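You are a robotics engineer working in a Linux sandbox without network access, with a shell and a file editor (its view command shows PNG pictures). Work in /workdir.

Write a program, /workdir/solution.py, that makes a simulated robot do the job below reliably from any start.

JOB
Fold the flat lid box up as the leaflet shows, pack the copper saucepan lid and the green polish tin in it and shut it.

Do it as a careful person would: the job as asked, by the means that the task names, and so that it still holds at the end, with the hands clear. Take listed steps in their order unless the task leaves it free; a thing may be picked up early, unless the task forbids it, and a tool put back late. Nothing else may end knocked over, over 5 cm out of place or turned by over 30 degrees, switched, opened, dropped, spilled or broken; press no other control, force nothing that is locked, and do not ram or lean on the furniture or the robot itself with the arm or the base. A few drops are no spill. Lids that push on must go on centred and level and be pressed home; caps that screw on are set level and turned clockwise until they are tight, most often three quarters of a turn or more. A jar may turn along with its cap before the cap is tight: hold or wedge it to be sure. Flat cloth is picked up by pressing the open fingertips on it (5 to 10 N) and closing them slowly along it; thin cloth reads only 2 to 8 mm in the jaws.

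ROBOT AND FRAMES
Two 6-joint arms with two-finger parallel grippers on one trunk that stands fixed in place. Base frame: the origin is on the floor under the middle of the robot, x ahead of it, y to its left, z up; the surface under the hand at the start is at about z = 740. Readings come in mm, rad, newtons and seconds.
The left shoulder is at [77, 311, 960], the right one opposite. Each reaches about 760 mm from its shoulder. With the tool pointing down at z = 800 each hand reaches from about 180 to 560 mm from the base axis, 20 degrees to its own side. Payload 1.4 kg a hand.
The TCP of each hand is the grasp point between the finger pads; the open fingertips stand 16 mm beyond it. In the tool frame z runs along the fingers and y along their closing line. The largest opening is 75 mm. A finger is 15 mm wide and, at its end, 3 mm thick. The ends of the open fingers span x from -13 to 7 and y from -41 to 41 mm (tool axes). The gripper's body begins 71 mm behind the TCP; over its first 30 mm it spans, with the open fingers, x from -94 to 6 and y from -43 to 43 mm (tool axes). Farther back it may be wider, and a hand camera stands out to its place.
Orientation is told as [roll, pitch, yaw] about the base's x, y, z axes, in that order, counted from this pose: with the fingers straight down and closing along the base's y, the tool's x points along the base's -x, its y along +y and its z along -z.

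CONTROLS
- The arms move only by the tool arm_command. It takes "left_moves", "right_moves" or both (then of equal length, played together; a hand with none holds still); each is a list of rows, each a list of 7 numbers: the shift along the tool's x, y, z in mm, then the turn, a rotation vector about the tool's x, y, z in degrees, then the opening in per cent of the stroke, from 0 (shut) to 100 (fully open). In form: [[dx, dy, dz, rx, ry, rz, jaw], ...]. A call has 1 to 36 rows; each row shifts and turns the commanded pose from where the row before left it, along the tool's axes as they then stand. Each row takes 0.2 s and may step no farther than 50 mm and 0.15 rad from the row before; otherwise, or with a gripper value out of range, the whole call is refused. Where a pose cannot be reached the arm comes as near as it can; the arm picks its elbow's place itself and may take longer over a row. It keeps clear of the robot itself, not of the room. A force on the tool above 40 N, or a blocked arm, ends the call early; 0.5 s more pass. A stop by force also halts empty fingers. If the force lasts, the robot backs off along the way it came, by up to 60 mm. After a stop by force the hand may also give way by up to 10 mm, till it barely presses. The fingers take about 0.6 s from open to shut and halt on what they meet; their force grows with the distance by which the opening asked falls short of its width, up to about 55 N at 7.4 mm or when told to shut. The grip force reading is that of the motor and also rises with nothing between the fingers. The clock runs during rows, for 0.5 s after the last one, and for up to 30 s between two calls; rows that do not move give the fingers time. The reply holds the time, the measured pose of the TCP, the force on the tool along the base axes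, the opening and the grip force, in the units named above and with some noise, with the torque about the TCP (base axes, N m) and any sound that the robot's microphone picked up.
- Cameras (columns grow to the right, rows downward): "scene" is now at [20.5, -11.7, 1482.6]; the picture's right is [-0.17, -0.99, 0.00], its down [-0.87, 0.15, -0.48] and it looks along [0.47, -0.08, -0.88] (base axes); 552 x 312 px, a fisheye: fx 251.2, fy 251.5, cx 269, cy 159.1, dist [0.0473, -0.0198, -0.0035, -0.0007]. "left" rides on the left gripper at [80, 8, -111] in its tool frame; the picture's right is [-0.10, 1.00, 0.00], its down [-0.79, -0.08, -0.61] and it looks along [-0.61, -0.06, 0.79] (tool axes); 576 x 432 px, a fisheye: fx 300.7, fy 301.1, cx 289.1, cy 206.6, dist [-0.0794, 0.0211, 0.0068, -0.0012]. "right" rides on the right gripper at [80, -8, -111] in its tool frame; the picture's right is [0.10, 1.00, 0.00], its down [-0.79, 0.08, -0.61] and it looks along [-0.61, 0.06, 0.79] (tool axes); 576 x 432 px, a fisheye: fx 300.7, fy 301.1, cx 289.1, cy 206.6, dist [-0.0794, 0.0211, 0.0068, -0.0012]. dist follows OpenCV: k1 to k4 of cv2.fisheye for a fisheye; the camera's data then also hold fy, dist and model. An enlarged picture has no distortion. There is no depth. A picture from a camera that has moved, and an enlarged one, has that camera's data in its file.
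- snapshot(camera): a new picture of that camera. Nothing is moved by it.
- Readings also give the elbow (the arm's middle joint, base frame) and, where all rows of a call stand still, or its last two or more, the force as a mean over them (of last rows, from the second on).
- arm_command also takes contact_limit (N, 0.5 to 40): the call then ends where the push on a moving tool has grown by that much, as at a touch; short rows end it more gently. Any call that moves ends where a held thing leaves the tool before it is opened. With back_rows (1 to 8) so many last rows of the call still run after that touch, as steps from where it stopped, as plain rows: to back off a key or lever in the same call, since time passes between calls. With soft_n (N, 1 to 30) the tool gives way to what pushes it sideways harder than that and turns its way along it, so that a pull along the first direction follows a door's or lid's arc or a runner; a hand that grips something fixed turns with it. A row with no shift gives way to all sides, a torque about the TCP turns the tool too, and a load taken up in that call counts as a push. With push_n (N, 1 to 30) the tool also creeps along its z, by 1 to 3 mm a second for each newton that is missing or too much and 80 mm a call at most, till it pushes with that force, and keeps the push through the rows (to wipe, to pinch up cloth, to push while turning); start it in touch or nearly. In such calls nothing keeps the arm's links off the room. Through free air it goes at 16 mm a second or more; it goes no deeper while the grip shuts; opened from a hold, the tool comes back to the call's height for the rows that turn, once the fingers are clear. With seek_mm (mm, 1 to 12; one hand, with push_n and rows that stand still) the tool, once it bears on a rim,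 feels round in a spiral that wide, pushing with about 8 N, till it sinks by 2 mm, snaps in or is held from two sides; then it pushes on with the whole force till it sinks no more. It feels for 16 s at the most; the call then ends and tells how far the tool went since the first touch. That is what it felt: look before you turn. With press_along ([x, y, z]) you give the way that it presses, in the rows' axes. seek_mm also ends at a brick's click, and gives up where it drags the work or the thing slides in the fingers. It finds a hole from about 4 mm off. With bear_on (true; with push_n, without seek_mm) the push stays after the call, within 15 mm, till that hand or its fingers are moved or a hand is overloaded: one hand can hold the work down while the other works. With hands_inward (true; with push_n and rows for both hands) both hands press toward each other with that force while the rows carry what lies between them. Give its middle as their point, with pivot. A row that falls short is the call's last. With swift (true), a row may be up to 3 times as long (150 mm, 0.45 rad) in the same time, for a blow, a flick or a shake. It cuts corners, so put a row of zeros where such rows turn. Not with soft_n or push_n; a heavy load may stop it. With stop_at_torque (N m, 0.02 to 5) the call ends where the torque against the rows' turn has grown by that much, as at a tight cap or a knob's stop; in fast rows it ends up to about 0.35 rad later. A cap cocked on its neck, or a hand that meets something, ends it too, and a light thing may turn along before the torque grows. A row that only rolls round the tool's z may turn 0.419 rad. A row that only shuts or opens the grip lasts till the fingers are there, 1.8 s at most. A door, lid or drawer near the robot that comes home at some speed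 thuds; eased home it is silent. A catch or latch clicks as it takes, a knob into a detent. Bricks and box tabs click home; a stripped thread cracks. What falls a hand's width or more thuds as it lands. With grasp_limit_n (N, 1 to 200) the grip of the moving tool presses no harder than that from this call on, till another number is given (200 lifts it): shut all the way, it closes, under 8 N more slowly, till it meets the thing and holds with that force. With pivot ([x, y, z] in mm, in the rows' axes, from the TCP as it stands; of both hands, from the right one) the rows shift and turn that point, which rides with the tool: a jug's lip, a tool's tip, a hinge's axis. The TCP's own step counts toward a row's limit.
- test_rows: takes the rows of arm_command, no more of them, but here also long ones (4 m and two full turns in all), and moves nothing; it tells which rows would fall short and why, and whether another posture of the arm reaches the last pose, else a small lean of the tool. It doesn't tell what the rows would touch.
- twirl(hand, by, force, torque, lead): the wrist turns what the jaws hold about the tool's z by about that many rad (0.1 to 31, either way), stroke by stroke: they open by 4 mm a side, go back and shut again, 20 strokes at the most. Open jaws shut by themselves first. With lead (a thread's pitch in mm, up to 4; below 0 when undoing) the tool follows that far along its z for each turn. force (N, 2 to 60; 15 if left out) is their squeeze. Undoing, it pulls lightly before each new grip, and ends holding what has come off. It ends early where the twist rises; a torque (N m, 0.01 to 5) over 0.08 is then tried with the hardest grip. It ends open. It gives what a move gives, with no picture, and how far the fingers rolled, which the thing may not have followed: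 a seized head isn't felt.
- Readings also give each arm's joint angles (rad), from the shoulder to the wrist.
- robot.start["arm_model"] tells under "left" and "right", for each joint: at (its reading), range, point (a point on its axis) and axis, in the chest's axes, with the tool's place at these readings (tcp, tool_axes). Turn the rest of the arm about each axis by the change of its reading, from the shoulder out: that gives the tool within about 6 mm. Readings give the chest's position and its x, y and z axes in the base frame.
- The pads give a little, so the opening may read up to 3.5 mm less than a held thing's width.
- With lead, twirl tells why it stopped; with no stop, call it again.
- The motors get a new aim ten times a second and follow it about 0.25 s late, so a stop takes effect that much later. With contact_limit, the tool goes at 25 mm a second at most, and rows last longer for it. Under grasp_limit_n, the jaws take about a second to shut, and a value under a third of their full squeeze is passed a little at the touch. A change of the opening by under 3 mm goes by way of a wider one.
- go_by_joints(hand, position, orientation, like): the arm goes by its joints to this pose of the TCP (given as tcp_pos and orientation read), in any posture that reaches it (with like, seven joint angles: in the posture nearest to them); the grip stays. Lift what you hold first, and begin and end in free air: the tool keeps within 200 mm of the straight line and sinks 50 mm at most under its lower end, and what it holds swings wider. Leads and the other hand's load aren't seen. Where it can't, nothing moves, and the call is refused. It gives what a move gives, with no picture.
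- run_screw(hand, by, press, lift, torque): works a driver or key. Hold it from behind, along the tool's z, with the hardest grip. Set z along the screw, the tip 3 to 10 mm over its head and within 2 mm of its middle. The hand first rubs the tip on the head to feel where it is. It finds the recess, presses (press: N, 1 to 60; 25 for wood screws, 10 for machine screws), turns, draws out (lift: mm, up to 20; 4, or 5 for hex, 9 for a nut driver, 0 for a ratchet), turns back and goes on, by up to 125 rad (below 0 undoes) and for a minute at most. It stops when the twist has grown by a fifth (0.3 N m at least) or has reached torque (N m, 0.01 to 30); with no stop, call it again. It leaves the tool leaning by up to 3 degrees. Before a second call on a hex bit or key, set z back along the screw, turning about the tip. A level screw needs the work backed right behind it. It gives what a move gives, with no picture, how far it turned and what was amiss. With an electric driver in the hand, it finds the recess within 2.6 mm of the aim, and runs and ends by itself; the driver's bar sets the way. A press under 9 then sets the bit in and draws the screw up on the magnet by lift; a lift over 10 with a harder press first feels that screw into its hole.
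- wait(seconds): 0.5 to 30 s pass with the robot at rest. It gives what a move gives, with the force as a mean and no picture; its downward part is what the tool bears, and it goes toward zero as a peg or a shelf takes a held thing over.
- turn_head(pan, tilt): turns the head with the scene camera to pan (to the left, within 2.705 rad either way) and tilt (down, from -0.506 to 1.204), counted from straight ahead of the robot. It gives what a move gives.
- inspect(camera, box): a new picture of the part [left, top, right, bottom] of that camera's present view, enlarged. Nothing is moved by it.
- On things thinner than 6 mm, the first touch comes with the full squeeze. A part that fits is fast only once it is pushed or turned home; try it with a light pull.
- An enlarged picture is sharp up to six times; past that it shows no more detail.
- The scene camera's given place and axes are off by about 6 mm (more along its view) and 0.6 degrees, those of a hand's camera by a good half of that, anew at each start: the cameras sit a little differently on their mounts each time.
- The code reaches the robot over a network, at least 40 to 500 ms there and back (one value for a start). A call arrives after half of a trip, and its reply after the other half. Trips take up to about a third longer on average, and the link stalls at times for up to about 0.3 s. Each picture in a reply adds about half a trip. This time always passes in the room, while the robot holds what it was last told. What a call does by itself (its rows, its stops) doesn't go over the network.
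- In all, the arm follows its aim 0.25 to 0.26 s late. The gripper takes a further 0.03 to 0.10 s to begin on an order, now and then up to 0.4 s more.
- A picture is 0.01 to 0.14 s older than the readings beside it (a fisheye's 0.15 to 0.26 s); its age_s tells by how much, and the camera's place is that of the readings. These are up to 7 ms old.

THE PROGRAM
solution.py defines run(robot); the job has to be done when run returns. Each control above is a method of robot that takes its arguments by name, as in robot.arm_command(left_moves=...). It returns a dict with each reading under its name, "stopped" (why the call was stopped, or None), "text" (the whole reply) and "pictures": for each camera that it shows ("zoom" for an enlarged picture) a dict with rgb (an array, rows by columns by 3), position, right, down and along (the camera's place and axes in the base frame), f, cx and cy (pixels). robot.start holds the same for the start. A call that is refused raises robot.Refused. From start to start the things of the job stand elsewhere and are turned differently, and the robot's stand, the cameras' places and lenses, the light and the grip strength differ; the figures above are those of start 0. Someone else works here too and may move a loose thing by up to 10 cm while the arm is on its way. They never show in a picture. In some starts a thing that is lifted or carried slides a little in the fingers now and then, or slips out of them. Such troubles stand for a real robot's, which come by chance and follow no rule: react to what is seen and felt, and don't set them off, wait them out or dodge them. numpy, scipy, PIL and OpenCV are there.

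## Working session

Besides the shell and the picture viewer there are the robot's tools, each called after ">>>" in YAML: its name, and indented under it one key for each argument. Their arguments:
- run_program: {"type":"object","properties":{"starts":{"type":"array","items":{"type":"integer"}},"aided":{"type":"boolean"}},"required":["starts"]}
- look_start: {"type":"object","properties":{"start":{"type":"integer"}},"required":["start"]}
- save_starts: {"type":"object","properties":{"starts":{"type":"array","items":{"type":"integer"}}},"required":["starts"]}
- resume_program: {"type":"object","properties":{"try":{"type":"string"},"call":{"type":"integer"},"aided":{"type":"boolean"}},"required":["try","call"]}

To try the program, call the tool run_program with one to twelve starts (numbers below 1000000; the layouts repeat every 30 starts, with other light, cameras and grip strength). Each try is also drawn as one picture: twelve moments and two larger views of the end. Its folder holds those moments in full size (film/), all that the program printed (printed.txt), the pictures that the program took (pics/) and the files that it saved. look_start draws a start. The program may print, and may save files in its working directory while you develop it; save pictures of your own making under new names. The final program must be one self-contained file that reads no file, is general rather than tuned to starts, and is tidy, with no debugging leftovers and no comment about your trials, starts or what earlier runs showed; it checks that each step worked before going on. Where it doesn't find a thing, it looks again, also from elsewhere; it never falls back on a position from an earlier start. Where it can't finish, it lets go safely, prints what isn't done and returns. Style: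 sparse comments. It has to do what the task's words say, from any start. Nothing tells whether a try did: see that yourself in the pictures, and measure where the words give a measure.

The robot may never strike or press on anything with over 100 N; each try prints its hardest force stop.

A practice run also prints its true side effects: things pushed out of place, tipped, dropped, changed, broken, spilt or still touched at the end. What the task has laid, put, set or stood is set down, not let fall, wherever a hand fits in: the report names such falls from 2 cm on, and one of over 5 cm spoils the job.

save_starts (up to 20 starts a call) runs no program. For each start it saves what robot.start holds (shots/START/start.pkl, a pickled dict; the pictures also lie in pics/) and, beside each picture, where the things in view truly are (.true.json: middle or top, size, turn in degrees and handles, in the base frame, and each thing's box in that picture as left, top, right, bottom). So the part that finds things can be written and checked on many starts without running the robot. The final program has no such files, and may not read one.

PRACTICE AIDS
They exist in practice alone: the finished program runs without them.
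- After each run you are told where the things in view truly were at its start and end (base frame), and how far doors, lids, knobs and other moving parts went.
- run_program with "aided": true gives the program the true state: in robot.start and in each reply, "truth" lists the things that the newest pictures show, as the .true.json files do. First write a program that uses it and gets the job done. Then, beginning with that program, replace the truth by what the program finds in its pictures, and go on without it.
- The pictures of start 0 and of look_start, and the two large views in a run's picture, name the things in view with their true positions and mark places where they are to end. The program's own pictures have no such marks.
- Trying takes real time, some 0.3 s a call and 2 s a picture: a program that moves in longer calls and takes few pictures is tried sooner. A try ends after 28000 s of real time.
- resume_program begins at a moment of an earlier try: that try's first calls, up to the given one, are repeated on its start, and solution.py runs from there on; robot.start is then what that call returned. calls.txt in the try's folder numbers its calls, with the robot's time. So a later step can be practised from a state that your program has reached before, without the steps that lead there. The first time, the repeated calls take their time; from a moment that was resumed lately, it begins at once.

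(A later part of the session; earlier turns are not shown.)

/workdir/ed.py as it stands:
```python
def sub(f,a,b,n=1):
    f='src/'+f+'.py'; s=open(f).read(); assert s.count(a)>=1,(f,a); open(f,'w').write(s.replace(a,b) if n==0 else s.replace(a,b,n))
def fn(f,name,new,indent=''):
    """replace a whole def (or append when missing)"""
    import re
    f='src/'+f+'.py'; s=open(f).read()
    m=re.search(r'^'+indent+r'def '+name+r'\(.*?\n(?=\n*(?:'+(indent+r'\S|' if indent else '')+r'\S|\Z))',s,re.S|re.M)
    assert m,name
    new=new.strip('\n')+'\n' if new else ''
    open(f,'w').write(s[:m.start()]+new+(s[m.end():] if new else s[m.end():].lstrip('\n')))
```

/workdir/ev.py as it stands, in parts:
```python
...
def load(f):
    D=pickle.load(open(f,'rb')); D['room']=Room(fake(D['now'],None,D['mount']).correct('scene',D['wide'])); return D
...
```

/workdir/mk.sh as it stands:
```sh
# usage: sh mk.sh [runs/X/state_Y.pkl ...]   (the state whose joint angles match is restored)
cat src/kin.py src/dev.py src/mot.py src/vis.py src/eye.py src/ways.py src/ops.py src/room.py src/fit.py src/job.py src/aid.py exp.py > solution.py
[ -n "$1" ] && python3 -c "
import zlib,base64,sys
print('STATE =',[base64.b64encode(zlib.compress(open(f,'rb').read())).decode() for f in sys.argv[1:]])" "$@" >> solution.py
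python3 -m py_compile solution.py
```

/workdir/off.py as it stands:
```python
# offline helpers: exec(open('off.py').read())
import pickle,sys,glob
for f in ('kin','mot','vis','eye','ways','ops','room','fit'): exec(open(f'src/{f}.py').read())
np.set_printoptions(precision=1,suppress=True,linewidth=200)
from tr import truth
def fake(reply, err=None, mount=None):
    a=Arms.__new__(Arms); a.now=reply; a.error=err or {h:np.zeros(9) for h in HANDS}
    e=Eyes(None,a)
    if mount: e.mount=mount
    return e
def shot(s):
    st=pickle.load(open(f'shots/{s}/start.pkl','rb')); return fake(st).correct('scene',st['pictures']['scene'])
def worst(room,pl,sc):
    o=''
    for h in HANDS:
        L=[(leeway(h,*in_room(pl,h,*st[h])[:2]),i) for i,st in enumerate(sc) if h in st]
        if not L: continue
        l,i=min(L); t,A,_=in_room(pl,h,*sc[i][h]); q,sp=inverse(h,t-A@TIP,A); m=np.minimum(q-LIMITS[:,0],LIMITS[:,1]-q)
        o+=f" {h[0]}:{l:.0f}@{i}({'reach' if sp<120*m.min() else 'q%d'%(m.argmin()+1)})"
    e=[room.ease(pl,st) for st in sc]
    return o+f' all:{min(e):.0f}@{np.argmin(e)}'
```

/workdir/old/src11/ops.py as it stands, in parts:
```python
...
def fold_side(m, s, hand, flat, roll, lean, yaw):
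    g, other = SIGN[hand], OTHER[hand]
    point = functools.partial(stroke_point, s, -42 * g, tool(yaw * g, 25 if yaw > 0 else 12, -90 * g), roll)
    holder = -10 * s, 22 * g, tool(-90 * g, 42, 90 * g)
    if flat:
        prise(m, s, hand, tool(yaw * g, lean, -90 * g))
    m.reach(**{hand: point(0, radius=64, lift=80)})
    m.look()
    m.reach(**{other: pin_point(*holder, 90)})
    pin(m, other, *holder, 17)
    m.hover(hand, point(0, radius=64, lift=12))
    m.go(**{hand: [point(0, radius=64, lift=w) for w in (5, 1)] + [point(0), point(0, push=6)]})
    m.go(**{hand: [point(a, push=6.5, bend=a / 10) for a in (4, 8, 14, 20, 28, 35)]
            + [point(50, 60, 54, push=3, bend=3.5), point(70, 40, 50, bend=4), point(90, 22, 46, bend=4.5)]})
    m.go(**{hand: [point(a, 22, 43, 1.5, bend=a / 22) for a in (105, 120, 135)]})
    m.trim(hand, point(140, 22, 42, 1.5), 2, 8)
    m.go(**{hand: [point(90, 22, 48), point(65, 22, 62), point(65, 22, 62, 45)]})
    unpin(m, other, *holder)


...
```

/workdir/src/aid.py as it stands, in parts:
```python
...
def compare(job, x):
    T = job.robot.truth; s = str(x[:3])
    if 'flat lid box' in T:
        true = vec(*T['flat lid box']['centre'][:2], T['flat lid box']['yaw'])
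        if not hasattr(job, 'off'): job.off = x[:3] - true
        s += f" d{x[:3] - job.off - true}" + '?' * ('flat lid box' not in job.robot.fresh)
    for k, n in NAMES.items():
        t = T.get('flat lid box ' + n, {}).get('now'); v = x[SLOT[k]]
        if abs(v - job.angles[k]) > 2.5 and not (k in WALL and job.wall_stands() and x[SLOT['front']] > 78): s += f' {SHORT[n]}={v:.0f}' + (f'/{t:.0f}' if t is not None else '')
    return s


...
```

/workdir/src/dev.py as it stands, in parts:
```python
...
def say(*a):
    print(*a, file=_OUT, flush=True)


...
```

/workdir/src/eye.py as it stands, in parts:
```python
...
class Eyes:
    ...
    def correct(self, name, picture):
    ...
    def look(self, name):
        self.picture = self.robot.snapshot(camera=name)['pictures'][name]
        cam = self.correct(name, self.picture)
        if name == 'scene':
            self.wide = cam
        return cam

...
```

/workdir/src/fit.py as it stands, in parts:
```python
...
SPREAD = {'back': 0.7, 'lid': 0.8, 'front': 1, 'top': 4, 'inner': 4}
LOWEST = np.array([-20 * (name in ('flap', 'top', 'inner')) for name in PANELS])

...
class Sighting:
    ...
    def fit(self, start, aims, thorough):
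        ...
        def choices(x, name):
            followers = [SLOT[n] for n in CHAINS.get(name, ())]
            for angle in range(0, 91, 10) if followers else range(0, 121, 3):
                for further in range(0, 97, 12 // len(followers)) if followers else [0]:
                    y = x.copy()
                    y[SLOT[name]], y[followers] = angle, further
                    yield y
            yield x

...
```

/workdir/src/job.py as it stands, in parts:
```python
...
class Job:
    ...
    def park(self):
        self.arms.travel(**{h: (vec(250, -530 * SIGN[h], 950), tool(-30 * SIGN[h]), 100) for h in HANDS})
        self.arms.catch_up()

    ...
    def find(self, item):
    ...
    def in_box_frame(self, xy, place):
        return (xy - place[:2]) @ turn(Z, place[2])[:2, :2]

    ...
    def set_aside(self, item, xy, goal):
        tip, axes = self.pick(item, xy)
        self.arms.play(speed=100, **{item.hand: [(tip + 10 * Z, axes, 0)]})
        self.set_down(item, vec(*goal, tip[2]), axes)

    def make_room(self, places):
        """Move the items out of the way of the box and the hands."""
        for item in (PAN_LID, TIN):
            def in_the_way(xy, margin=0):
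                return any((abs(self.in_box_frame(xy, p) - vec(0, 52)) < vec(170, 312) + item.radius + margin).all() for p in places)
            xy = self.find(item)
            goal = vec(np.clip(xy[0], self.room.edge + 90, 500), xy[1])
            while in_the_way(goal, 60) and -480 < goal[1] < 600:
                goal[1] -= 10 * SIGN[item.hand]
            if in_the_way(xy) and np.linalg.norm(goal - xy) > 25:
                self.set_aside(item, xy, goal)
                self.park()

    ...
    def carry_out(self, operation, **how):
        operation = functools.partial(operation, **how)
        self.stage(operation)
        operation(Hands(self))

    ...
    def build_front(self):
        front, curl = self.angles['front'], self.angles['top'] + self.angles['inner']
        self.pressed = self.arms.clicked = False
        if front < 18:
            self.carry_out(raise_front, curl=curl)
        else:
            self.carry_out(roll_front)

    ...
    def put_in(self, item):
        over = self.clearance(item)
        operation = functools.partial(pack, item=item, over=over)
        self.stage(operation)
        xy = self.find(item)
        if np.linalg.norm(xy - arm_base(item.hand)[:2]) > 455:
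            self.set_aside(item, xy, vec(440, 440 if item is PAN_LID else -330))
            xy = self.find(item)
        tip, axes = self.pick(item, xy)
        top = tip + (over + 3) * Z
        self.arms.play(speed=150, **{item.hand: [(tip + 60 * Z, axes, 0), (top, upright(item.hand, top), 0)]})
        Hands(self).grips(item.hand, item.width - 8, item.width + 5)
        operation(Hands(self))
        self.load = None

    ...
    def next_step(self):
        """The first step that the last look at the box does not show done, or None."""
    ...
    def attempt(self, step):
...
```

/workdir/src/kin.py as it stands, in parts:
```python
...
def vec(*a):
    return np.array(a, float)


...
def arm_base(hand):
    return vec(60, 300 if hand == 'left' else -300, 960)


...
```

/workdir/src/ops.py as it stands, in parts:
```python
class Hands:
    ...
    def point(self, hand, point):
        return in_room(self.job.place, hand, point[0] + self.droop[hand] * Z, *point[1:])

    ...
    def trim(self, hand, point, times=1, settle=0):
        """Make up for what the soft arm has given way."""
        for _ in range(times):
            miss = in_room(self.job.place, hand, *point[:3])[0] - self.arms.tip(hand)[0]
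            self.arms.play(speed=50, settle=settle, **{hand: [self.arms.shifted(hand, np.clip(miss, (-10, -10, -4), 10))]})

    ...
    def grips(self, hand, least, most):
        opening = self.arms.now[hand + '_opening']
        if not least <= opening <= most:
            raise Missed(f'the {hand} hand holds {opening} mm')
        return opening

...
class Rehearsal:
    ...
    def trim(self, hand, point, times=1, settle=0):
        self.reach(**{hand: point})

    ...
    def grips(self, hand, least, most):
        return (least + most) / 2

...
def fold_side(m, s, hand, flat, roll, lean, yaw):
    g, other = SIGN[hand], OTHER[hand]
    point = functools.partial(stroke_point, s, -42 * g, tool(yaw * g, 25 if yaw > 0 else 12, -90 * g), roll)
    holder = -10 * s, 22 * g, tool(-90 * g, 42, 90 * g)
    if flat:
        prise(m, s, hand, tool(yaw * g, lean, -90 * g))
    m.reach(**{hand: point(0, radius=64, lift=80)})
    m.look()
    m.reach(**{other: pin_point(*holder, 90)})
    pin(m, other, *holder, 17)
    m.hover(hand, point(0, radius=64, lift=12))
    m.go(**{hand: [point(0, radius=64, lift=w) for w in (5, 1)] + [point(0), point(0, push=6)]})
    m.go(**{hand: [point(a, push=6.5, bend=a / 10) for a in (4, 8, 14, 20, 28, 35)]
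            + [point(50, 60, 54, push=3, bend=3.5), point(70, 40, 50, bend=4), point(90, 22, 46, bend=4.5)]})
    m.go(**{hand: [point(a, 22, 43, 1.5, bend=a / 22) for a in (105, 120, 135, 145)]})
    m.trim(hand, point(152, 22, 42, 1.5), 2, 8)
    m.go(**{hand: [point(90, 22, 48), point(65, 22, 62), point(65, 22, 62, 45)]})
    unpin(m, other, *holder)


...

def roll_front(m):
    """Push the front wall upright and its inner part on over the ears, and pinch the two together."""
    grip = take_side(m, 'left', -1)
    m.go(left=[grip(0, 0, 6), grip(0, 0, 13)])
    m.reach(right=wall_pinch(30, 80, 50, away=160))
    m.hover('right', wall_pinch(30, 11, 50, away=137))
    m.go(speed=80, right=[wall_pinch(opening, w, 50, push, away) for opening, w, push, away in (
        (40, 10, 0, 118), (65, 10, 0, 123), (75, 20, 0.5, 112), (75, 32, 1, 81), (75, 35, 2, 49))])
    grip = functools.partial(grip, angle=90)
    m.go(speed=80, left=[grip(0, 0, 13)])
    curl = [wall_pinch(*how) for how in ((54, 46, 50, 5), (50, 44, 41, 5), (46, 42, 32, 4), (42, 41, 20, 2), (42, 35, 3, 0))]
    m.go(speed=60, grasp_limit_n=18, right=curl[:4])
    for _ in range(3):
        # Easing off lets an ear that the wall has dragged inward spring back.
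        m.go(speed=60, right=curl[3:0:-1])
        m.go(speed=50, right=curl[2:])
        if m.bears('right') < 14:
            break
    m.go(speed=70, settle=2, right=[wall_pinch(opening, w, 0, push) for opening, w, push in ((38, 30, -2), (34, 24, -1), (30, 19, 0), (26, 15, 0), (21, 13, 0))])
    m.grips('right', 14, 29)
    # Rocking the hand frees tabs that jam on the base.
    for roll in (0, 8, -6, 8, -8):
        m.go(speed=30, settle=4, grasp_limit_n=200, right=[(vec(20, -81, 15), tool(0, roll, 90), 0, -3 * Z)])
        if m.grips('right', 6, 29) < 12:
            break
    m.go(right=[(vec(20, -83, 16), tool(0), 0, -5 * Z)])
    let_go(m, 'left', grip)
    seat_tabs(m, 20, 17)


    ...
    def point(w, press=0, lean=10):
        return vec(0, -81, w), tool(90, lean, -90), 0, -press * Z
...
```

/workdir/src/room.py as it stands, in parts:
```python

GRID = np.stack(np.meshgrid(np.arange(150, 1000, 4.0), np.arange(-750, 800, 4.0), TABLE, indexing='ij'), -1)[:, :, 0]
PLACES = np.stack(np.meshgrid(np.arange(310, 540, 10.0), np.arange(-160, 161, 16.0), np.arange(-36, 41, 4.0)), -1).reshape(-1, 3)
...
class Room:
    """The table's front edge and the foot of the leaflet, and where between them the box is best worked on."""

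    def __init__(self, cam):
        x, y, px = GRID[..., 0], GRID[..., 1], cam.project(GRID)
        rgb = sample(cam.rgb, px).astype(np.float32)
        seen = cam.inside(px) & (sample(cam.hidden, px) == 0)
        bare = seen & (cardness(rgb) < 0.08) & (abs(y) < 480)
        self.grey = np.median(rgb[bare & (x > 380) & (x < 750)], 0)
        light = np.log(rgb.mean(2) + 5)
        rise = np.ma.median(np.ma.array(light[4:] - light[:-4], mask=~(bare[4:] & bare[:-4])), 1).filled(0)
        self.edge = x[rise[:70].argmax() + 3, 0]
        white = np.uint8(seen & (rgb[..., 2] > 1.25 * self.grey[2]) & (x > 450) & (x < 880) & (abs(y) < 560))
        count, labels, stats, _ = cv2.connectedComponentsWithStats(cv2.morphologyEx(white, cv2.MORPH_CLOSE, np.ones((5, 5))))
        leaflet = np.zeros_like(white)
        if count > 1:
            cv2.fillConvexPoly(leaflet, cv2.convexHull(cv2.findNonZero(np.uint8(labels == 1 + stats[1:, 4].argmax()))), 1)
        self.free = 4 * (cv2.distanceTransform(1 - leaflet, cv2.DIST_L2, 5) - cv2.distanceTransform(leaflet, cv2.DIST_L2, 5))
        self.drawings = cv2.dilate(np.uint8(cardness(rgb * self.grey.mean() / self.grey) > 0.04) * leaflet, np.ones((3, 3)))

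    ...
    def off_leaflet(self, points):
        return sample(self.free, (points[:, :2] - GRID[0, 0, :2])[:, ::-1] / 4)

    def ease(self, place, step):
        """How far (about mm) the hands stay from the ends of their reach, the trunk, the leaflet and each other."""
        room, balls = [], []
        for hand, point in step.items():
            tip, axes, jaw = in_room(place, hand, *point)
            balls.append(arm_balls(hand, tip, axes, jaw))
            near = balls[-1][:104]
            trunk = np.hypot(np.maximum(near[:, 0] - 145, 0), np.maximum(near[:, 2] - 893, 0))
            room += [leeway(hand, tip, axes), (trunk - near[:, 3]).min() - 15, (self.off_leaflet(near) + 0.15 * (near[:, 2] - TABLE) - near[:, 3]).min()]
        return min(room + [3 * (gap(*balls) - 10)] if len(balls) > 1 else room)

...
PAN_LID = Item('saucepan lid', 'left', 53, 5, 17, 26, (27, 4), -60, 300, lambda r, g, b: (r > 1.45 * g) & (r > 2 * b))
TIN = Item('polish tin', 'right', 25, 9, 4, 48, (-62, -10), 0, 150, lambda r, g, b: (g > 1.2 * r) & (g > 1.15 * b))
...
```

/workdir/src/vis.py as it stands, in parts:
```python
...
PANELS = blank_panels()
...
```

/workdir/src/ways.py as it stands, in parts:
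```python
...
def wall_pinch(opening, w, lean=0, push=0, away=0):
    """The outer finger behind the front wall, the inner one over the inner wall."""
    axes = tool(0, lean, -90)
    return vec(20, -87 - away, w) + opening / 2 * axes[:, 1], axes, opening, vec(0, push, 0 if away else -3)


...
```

```bash
cd /workdir && cat > /tmp/e.py <<'E'
import sys; sys.path.insert(0,'/workdir')
from ed import *
sub('ops',"""for a in (105, 120, 135, 145)]})
    m.trim(hand, point(152, 22, 42, 1.5), 2, 8)""","""for a in (105, 120, 135)]})
    m.trim(hand, point(140, 22, 42, 1.5), 2, 8)""")
sub('ops',"def roll_front(m):","def roll_front(m, curled):")
sub('ops',"""    m.go(speed=60, grasp_limit_n=18, right=curl[:4])
""","""    if curled:
        m.go(speed=60, right=[wall_pinch(75, 36, 50, 3, 25), wall_pinch(75, 44, 50, 5)])
    m.go(speed=50, grasp_limit_n=18, right=curl[:4])
""")
sub('ops',"m.grips('right', 14, 29)","m.grips('right', 14, 39)")
sub('ops',"if m.grips('right', 6, 29) < 12:","if m.grips('right', 6, 39) < 12:")
sub('job',"self.carry_out(roll_front)","self.carry_out(roll_front, curled=curl > 35)")
sub('room',"np.arange(-750, 800, 4.0)","np.arange(-750, 860, 4.0)")
sub('room','''        light = np.log(rgb.mean(2) + 5)
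        rise = np.ma.median(np.ma.array(light[4:] - light[:-4], mask=~(bare[4:] & bare[:-4])), 1).filled(0)
        self.edge = x[rise[:70].argmax() + 3, 0]
''','''        light = np.log(rgb.mean(2) + 5)
        rise = np.ma.median(np.ma.array(light[4:] - light[:-4], mask=~(bare[4:] & bare[:-4])), 1).filled(0)
        self.edge = x[rise[:70].argmax() + 3, 0]
        band = np.log(rgb[abs(x[:, 0] - self.edge - 300) < 200] + 5)
        change, across = np.linalg.norm(np.median(band[:, 4:] - band[:, :-4], 0), axis=1), y[0, 2:-2]
        self.ends = [across[(change * (s * across > 330)).argmax()] for s in (-1, 1)]
''')
sub('room','''"""The table's front edge and the foot''','''"""The table's edges and the foot''')
sub('room','''    def ease(self, place, step):''','''    def spots(self, item):
        """Places on the table at which an item's hand can set it down and take it from straight above."""
        spots = GRID[::2, ::2, :2].reshape(-1, 2)
        margin = np.min([spots[:, 0] - self.edge, spots[:, 1] - self.ends[0], self.ends[1] - spots[:, 1], self.off_leaflet(spots) - 90], 0)
        return spots[(margin > item.radius + 35) & (spots[:, 0] > 290) & (np.linalg.norm(spots - arm_base(item.hand)[:2], axis=1) < 440)]

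    def ease(self, place, step):''')
fn('job','make_room','''
    def spare(self, item, xy, places):
        """How far an item at `xy` keeps from where the box and the hands need room."""
        return np.min([(abs(self.in_box_frame(xy, p) - vec(0, 52)) - vec(170, 312)).max(-1) for p in places], 0) - item.radius

    def free_spot(self, item, xy, places):
        spots = self.room.spots(item)
        return spots[np.argmax(np.minimum(self.spare(item, spots, places), 60) - 0.1 * np.linalg.norm(spots - xy, axis=1))]

    def make_room(self, places):
        for item in (PAN_LID, TIN):
            xy = self.find(item)
            goal = self.free_spot(item, xy, places)
            if self.spare(item, xy, places) < min(0, self.spare(item, goal, places) - 20):
                self.set_aside(item, xy, goal)
                self.park()
''','    ')
sub('job',"self.set_aside(item, xy, vec(440, 440 if item is PAN_LID else -330))","self.set_aside(item, xy, self.free_spot(item, xy, [self.place]))")
sub('fit',"LOWEST = np.array([-20 * (name in ('flap', 'top', 'inner')) for name in PANELS])","LOWEST = np.array([-39 if 'ear' in name else -20 * (name in ('flap', 'top', 'inner')) for name in PANELS])")
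sub('fit',"else range(0, 121, 3):","else range(-39 * ('ear' in name), 121, 3):")
E
python3 /tmp/e.py; cat > exp.py <<'E'


def go(job, a, robot):
    job.room.ends = [-555, 640]
    for _ in range(3):
        step = job.next_step()
        if not step.name.startswith(('front', 'tabs')): break
        say('>>', step.name); job.attempt(step)
E
sh mk.sh runs/065_start38/state_front_wall_up0.pkl runs/065_start38/state_front_wall_up1.pkl runs/063_start78/state_front_wall_up1.pkl
cat > /tmp/t.py <<'E'
exec(open('off.py').read()); say=lambda *a:None
exec(open('src/job.py').read())
for d in sorted(glob.glob('runs/06[35]_*')):
    log=pickle.load(open(f'{d}/log.pkl','rb'))
    wide=next(r for n,kw,r in log if n=='snapshot' and kw['camera']=='scene')
    room=Room(fake(wide['cal'][4]).correct('scene',wide['pictures']['scene']))
    j=Job.__new__(Job); j.room=room; K=wide['known']; b=K['flat lid box']; o=''
    for item,n in ((PAN_LID,'copper saucepan lid'),(TIN,'green polish tin')):
        for pl in ([vec(b[0],b[1],b[3])],[vec(420,-60,-20)]):
            g=j.free_spot(item,vec(*K[n][:2]),pl); o+=f' {g} {j.spare(item,g,pl):.0f}'
    print(d[5:],room.edge,room.ends,room.ends[1]-room.ends[0],o.replace('.',''))
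E
python3 /tmp/t.py | sed 's/np.float64//g'
```

```text
063_start62 282.0 [(-638.0), (546.0)] 1184.0  [494 362] 107 [478 434] 67 [ 358 -486] 62 [ 414 -454] 87
063_start63 338.0 [(-502.0), (702.0)] 1204.0  [430 538] 23 [462 474] 99 [ 406 -326] 139 [ 406 -422] 60
063_start66 226.0 [(-606.0), (602.0)] 1208.0  [350 386] 78 [374 466] 62 [ 302 -470] 61 [ 294 -382] 61
063_start75 334.0 [(-662.0), (550.0)] 1212.0  [430 418] 121 [438 442] 61 [ 446 -510] 60 [ 470 -454] 68
063_start76 230.0 [(-654.0), (558.0)] 1212.0  [374 378] 84 [414 450] 60 [ 406 -566] 62 [ 470 -454] 68
063_start78 338.0 [(-466.0), (778.0)] 1244.0  [430 538] 16 [438 522] 136 [ 438 -246] 63 [ 406 -398] 37
063_start84 326.0 [(-642.0), (550.0)] 1192.0  [422 458] 33 [478 434] 67 [ 422 -390] 62 [ 446 -438] 61
063_start87 282.0 [(-670.0), (546.0)] 1216.0  [486 410] 60 [478 426] 60 [ 406 -454] 60 [ 470 -446] 61
065_start106 242.0 [(-638.0), (566.0)] 1204.0  [374 378] 84 [414 450] 60 [ 406 -566] 62 [ 470 -454] 68
065_start108 338.0 [(-426.0), (766.0)] 1192.0  [430 538] 16 [438 522] 136 [ 438 -246] 63 [ 406 -358] -0
065_start117 274.0 [(-662.0), (546.0)] 1208.0  [486 410] 60 [478 426] 60 [ 406 -454] 60 [ 470 -446] 61
065_start34 226.0 [(-542.0), (634.0)] 1176.0  [398 498] 60 [414 450] 60 [ 494 -366] 95 [ 470 -446] 61
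065_start35 234.0 [(-494.0), (710.0)] 1204.0  [350 618] 62 [446 506] 124 [ 302 -270] 62 [ 318 -390] 60
065_start37 238.0 [(-502.0), (730.0)] 1232.0  [414 554] 62 [422 546] 153 [ 302 -302] 63 [ 310 -390] 63
065_start38 270.0 [(-558.0), (650.0)] 1208.0  [414 554] 31 [430 514] 126 [ 494 -334] 124 [ 446 -438] 61
065_start40 222.0 [(-482.0), (706.0)] 1188.0  [318 514] 61 [358 498] 86 [ 454 -294] 60 [ 382 -414] 61
065_start92 274.0 [(-658.0), (526.0)] 1184.0  [494 362] 107 [478 434] 67 [ 358 -486] 62 [ 414 -454] 87
065_start96 230.0 [(-602.0), (590.0)] 1192.0  [350 386] 78 [374 466] 62 [ 302 -470] 61 [ 294 -382] 61
```

>>> resume_program:
  try: "065_start38"
  call: 286
  aided: true

```text
start 38: the program ran to its end; ended at 808 s after 78 calls; force stops 1, the hardest at 40 N; side effects: none; picture: runs/068_start38/film.png
truly, at the start (base frame, mm): flat lid box middle [476.0, 86.0, 741.0], turned -11.0 degrees; copper saucepan lid middle [428.0, 511.0, 755.0], turned 98.0 degrees; flat lid box inside top [477.0, 88.0, 743.0], turned -11.0 degrees; green polish tin middle [494.0, -330.0, 749.0], turned 39.0 degrees; flat lid box left lid wing middle [401.0, 331.0, 741.0], turned to 0.0 degrees (shut 90.0, open 0.0); flat lid box lid flap middle [536.0, 408.0, 741.0], turned to 0.0 degrees (shut 90.0, open 0.0); flat lid box lid middle [517.0, 306.0, 741.0], turned to 0.0 degrees (shut 90.0, open 0.0); flat lid box left back ear middle [370.0, 220.0, 741.0], turned to 0.0 degrees (shut 90.0, open 0.0); flat lid box inner wall middle [444.0, -86.0, 741.0], turned to -0.0 degrees (shut 90.0, open 0.0)
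truly, at the end (base frame, mm): flat lid box middle [419.0, -11.0, 741.0], turned -17.0 degrees; copper saucepan lid middle [435.0, 583.0, 755.0], turned 99.0 degrees; flat lid box inside top [420.0, -9.0, 743.0], turned -17.0 degrees; green polish tin middle [477.0, -411.0, 749.0], turned 40.0 degrees; flat lid box left lid wing middle [374.0, 241.0, 742.0], turned to 0.6 degrees (shut 90.0, open 0.0); flat lid box lid flap middle [518.0, 302.0, 742.0], turned to 0.0 degrees (shut 90.0, open 0.0)
truly, parts that move: flat lid box left lid wing turns from 90 (shut) to 0 (open) degrees: 0 at the start, 0 to 0.6 on the way, 0.6 at the end; flat lid box lid flap turns from 90 (shut) to 0 (open) degrees: 0 at the start, 0 to 0 on the way, 0 at the end; flat lid box lid turns from 90 (shut) to 0 (open) degrees: 0 at the start, -0.6 to 0.1 on the way, 0 at the end; flat lid box left back ear turns from 90 (shut) to 0 (open) degrees: 0 at the start, 0 to 76.6 on the way, 76.1 at the end; flat lid box inner wall turns from 90 (shut) to 0 (open) degrees: -0 at the start, -0 to 123.4 on the way, 71.2 at the end; flat lid box right front ear turns from 90 (shut) to 0 (open) degrees: 76.5 at the start, 76.5 to 97.2 on the way, 81.9 at the end; flat lid box wall top turns from 90 (shut) to 0 (open) degrees: 1.9 at the start, 1.8 to 61.7 on the way, 34.2 at the end; flat lid box front wall turns from 90 (shut) to 0 (open) degrees: 40.2 at the start, 37.6 to 91.1 on the way, 51.5 at the end
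```

```bash
cd /workdir && grep -E "roll_front r|plan|MISS|>>|seat|lock|!" runs/068_start38/out.txt | cut -c1-150
```

```text
>> front wall up and rolled over
plan [397.7  23.2 -18.1] -> [400. -16. -20.] 11 ['right', 1, 90]
plan [398.5 -15.4 -19.8] -> [398.5 -15.4 -19.8] 18 None
312 roll_front r at [ 11.9 -241.3 92.1] o30.2 g0 err [0 -3 1] F [-1 -1 2]  |
   ! 314 stopped in row 3 (right hand): the force on the tool passed its limit at 40 N (the readings are from after the stop); the commanded pose is n
MISSED front wall up and rolled over stopped in row 3 (right hand): the force on the tool passed its limit at 40 N (the readings are from after the st
>> front wall up and rolled over
plan [402.7 -17.4 -19.8] -> [402.7 -17.4 -19.8] 18 None
326 roll_front r at [ 17.8 -235.6 90 ] o30.2 g0 err [0 2 -1] F [-5 1 2]  |
328 roll_front r at [ 16.2 -112.4 63.1] o74.8 g0 err [-3 -3 -4] F [-2 -3 2]  | 411,-22,1 S+=78 FE-=89 FE+=89 FW=88 WT=4 IW=3
330 roll_front r at [14.5 -71.9 51.4] o43.3 g0 err [-2 -0 3] F [1 -6 11]  | 415,-17,0 y-17 S+=80 FE-=106 FE+=95 FW=91 WT=28 IW=68
331 roll_front r at [15.8 -70.5 59.2] o50.2 g0 err [-1 -0 -4] F [4 2 -0]  | FE-=90 FE+=92 FW=90 WT=24 IW=47
332 roll_front r at [13.9 -69.2 41.4] o46.8 g0 err [-2 5 6] F [-2 -4 14]  | S+=82 FE-=94 FW=91 WT=23 IW=94
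333 roll_front r at [11.3 -75 26 ] o33.2 g12 err [-4 9 14] F [3 -1 29]  | S+=84 FE-=90 FE+=90 FW=89 WT=31 IW=108
334 roll_front r at [12.3 -84.6 23.4] o8.8 g44 err [-3 4 9] F [3 2 23]  | S+=87 FW=91 WT=55 IW=123
335 roll_front r at [12.2 -85.5 22.6] o8.4 g46 err [-3 5 9] F [6 4 23]  | 415,-18,0 S+=88 FW=90 WT=58 IW=122
337 seat_tabs r at [14.9 -84.1 23.8] o8.4 g32 err [-1 4 6] F [-1 -3 19]  | y-18
338 seat_tabs r at [11.8 -89.5 17 ] o21.2 g33 err [-11 -8 22] F [8 3 30] gap30 | 415,-18,0 t0 WT=62 IW=118
339 seat_tabs r at [14.2 -84.2 94.2] o74.8 g0 err [-1 -1 -7] F [-1 -2 -3]  | 417,-16,1 S-=85 S+=83 FE-=84 FE+=82 FW=51 WT=34 IW=70
>> front wall up and rolled over
plan [406.4 -11.4 -18.8] -> [406.4 -11.4 -18.8] 14 None
348 roll_front r at [ 17.4 -237.7 88.2] o29.6 g0 err [-0 -0 -3] F [1 -1 2]  |
350 roll_front r at [ 15.5 -109.4 63.6] o74.8 g0 err [-3 -1 -3] F [-2 -3 0]  | 416,-17,0
352 roll_front r at [15.9 -64.2 64.3] o74.8 g0 err [-4 -5 -9] F [-4 -6 4]  | S+=81 FE-=89 FE+=89 FW=86 WT=33 IW=68
353 roll_front r at [17.5 -64.8 46.1] o51.4 g7 err [-2 0 -2] F [-4 -5 4]  | 416,-16,0 S+=82 FE-=90 FE+=97 FW=88 WT=24 IW=80
354 roll_front r at [17.4 -71.1 51.7] o49.8 g1 err [-2 -7 -11] F [5 1 -3]  | 416,-16,1 S+=83 FE-=89 FE+=88 FW=84 WT=29 IW=70
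355 roll_front r at [16.6 -67.6 33.7] o41.8 g0 err [-2 1 -1] F [-3 -5 5]  | 417,-16,0 S+=84 FE-=90 FE+=89 FW=88 WT=38 IW=93
356 roll_front r at [15.6 -74.7 19.6] o27.5 g9 err [-3 4 8] F [2 -1 19]  | S+=86 FE+=90 FW=89 WT=44 IW=109
357 roll_front r at [16.4 -83.3 15.8] o8.2 g51 err [-2 -0 2] F [5 4 11]  | S+=88 FW=90 WT=58 IW=122
358 roll_front r at [16.8 -83.9 15.7] o8.2 g51 err [-2 2 3] F [5 4 11]  |
360 seat_tabs r at [16.3 -83.3 16.7] o8.4 g32 err [-2 0 -1] F [0 0 5]  |
361 seat_tabs r at [14.6 -88.9 11.2] o25.0 g34 err [-10 -9 17] F [1 -5 25] gap30 | 418,-13,0 WT=62 IW=118
362 seat_tabs r at [15.7 -81.9 92.3] o75.0 g0 err [-1 -1 -8] F [-2 -2 -2]  | 419,-11,0 y-17 S-=86 S+=83 FE-=84 FE+=82 FW=52 WT=34 IW=71
```

```bash
cd /workdir && ls && wc -l src/*.py && cat mk.sh && cat exp_whole.py && cat src/dev.py && cat src/aid.py
```

```text
__pycache__
an1.py
an2.py
an3.py
an3b.py
an4.py
brief.sh
cal.pkl
cam.py
data
ed.py
ev.py
evall.sh
evs.py
evv.py
exp.py
exp_pinch.py
exp_whole.py
f1.py
f2.py
feas.py
fr.py
last.sh
mk.sh
mkdata.py
mont.py
off.py
old
ortho.py
pics
plan.py
runs
seg.sh
shots
solution.py
src
start0
t.py
t2.py
t3.py
tr.py
   27 src/aid.py
  104 src/dev.py
  158 src/eye.py
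  113 src/fit.py
  349 src/job.py
  160 src/kin.py
  141 src/mot.py
  390 src/ops.py
  101 src/room.py
  115 src/vis.py
  129 src/ways.py
 1787 total
# usage: sh mk.sh [runs/X/state_Y.pkl ...]   (the state whose joint angles match is restored)
cat src/kin.py src/dev.py src/mot.py src/vis.py src/eye.py src/ways.py src/ops.py src/room.py src/fit.py src/job.py src/aid.py exp.py > solution.py
[ -n "$1" ] && python3 -c "
import zlib,base64,sys
print('STATE =',[base64.b64encode(zlib.compress(open(f,'rb').read())).decode() for f in sys.argv[1:]])" "$@" >> solution.py
python3 -m py_compile solution.py


def go(job, a, robot):
    job.work()
    say('DONE', {k: round(v) for k, v in job.angles.items()})


import pickle, time as _time
np.set_printoptions(precision=1, suppress=True, linewidth=200)
_OUT = open('out.txt', 'w')
SHORT = {'left side': 'S-', 'right side': 'S+', 'left front ear': 'FE-', 'right front ear': 'FE+', 'left back ear': 'BE-', 'right back ear': 'BE+', 'front wall': 'FW', 'wall top': 'WT', 'inner wall': 'IW', 'back wall': 'BW', 'lid': 'LID', 'left lid wing': 'W-', 'right lid wing': 'W+', 'lid flap': 'FL'}


def say(*a):
    print(*a, file=_OUT, flush=True)


class Logged:
    def __init__(self, robot):
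        self._r = robot; self.start = robot.start; self.Refused = robot.Refused; self.log = []; self.n = 0; self.t0 = _time.time()
        self.truth = {}; self.take(robot.start)

    def take(self, r):
        self.fresh = {t['name']: t for t in r.get('truth') or []}
        t = self.fresh.get('flat lid box lid')
        if t and 'flat lid box back wall' not in self.fresh and 'flat lid box' in self.truth:
            b = self.fresh.get('flat lid box', self.truth['flat lid box']); c = turn(Z, -b['yaw']) @ (vec(*t['centre']) - vec(*b['centre'][:2], TABLE))
            self.fresh['flat lid box back wall'] = {'now': min(np.arange(-10, 100, 0.5), key=lambda k: np.linalg.norm(on_lid(k, t['now'], 81.5) - c))}
        self.truth.update(self.fresh)

    def __getattr__(self, name):
        def f(**kw):
            r = getattr(self._r, name)(**kw)
            self.n += 1
            self.take(r)
            self.log.append((name, kw, {**r, 'n': self.n, 'known': {k: t.get('now', [*t.get('centre', [0, 0, 0]), t.get('yaw')]) for k, t in self.truth.items()}, 'fresh': list(self.fresh),
                                        'cal': bool(JOB) and r.get('pictures') and pickle.loads(pickle.dumps((JOB[0].arms.error, JOB[0].eyes.mount, JOB[0].place, JOB[0].angles, {k: v for k, v in JOB[0].arms.now.items() if k not in ('pictures', 'truth', 'text')})))}))
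            if name in ('arm_command', 'go_by_joints', 'wait'):
                extra = r['text'].split('head pan, tilt')[-1].split('\n')[1:]
                extra += [f'{k}: {v}' for k, v in r.items() if 'sound' in k or 'heard' in k]
                extra = [e for e in extra if 'stops so far' not in e]
                if extra: say('   !', self.n, ' | '.join(extra)[:300])
            return r
        return f

    def angles(self):
        b = self.truth.get('flat lid box', {})
        return (f"| {b['centre'][0]:.0f},{b['centre'][1]:.0f},{b['centre'][2] - 741:.0f} y{b['yaw']:.0f} t{b['tilt']} " if b else '') + ' '.join(f"{s}={self.fresh['flat lid box ' + n]['now']:.0f}" for n, s in SHORT.items() if abs(self.fresh.get('flat lid box ' + n, {}).get('now', 0)) > 1.5)

    def save(self):
        pickle.dump(self.log, open('log.pkl', 'wb'))
        say('real time', _time.time() - self.t0, 'calls', self.n)


def show(a, tag, *hands):
    s = ''
    b = a.robot.truth.get('flat lid box'); place = vec(*b['centre'][:2], b['yaw']) + getattr(JOB[0], 'off', 0) if b else JOB[0].place
    for h in hands:
        p, R = a.tip(h); B = turn(Z, place[2]).T
        s += f" {h[0]} at {B @ (p - vec(*place[:2], TABLE))} o{a.now[h + '_opening']:.1f} g{a.now[h + '_gripper_force']:.0f} err {(B @ (p - a.aim(h)[0])).round()} F {(B @ a.now[h + '_ft_force']).round()}"
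    g = gap(*[arm_balls(h, *a.aim(h)) for h in HANDS])
    say(a.robot.n, tag, ' '.join(s.replace('. ', ' ').replace('.]', ']').replace('[ ', '[').split()), f'gap{g:.0f}' if g < 60 else '', changed(a.robot.angles()))


def changed(s, last=[set()]):
    w = s.split(); out = ' '.join(x for x in w if x not in last[0] or x == '|'); last[0] = set(w); return out


JOB = []


def mark(job, name):
    """Save the program's state so that resume_program can go on from this call."""
    strip = lambda o: {k: v for k, v in vars(o).items() if k not in ('robot', 'arms', 'eyes', 'picture')}
    strip0 = strip
    strip = lambda o: {k: ('OBJ', type(v).__name__, {a: (b * 0 if a in ('rgb', 'hidden') else b) for a, b in vars(v).items()}) if type(v).__name__ in ('Camera', 'Room') else v for k, v in strip0(o).items()}
    pickle.dump((strip(job), strip(job.arms), strip(job.eyes), job.robot.n, job.robot.truth), open(f'state_{name}.pkl', 'wb'))
    say('== MARK', name, 'call', job.robot.n, 'time', job.arms.now['time'], job.robot.angles())


def restore(robot, blob):
    import base64, zlib
    now = robot.wait(seconds=0.5)
    j, a, e, robot.n, t = min((pickle.loads(zlib.decompress(base64.b64decode(b))) for b in blob), key=lambda s: sum(abs(vec(*s[1]['now'][h + '_joint angles']) - now[h + '_joint angles']).sum() for h in HANDS))
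    robot.n += 1
    j, a, e = [{k: _obj(v) for k, v in d.items()} for d in (j, a, e)]
    robot.truth = {**t, **robot.truth}
    job, arms, eyes = Job.__new__(Job), Arms.__new__(Arms), Eyes.__new__(Eyes)
    vars(job).update(j, robot=robot, arms=arms, eyes=eyes); vars(arms).update(a, robot=robot); vars(eyes).update(e, robot=robot, arms=arms)
    return job


def _obj(v):
    if not (isinstance(v, tuple) and v and isinstance(v[0], str) and v[0] == 'OBJ'): return v
    k = globals()[v[1]]; c = k.__new__(k); vars(c).update(v[2]); return c


def run(robot):
    import traceback
    robot = Logged(robot); job = None
    try:
        job = restore(robot, STATE) if 'STATE' in globals() else Job(robot)
        JOB.append(job); go(job, job.arms, robot)
    except Exception:
        say(''.join(traceback.format_exc().splitlines(True)[-1:]), [f.lineno for f in traceback.extract_tb(__import__('sys').exc_info()[2])])
        if job: show(job.arms, 'crash', *HANDS)
    finally:
        if job: mark(job, 'end')
        robot.save()


NAMES = {'side-': 'left side', 'side+': 'right side', 'front ear-': 'left front ear', 'front ear+': 'right front ear', 'back ear-': 'left back ear', 'back ear+': 'right back ear', 'front': 'front wall', 'top': 'wall top', 'inner': 'inner wall', 'back': 'back wall', 'lid': 'lid', 'wing-': 'left lid wing', 'wing+': 'right lid wing', 'flap': 'lid flap'}
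_play = Arms.play


def _logged_play(self, *a, **k):
    _play(self, *a, **k)
    who = __import__('sys')._getframe(1)
    if who.f_back.f_code.co_name != 'park' and who.f_back.f_code.co_name != 'calibrate':
        while who.f_code.co_name in ('go', 'reach', 'travel', 'trim', 'press'): who = who.f_back
        show(self, who.f_code.co_name, *[h for h in HANDS if h in k])


def compare(job, x):
    T = job.robot.truth; s = str(x[:3])
    if 'flat lid box' in T:
        true = vec(*T['flat lid box']['centre'][:2], T['flat lid box']['yaw'])
        if not hasattr(job, 'off'): job.off = x[:3] - true
        s += f" d{x[:3] - job.off - true}" + '?' * ('flat lid box' not in job.robot.fresh)
    for k, n in NAMES.items():
        t = T.get('flat lid box ' + n, {}).get('now'); v = x[SLOT[k]]
        if abs(v - job.angles[k]) > 2.5 and not (k in WALL and job.wall_stands() and x[SLOT['front']] > 78): s += f' {SHORT[n]}={v:.0f}' + (f'/{t:.0f}' if t is not None else '')
    return s


Arms.play = _logged_play
```

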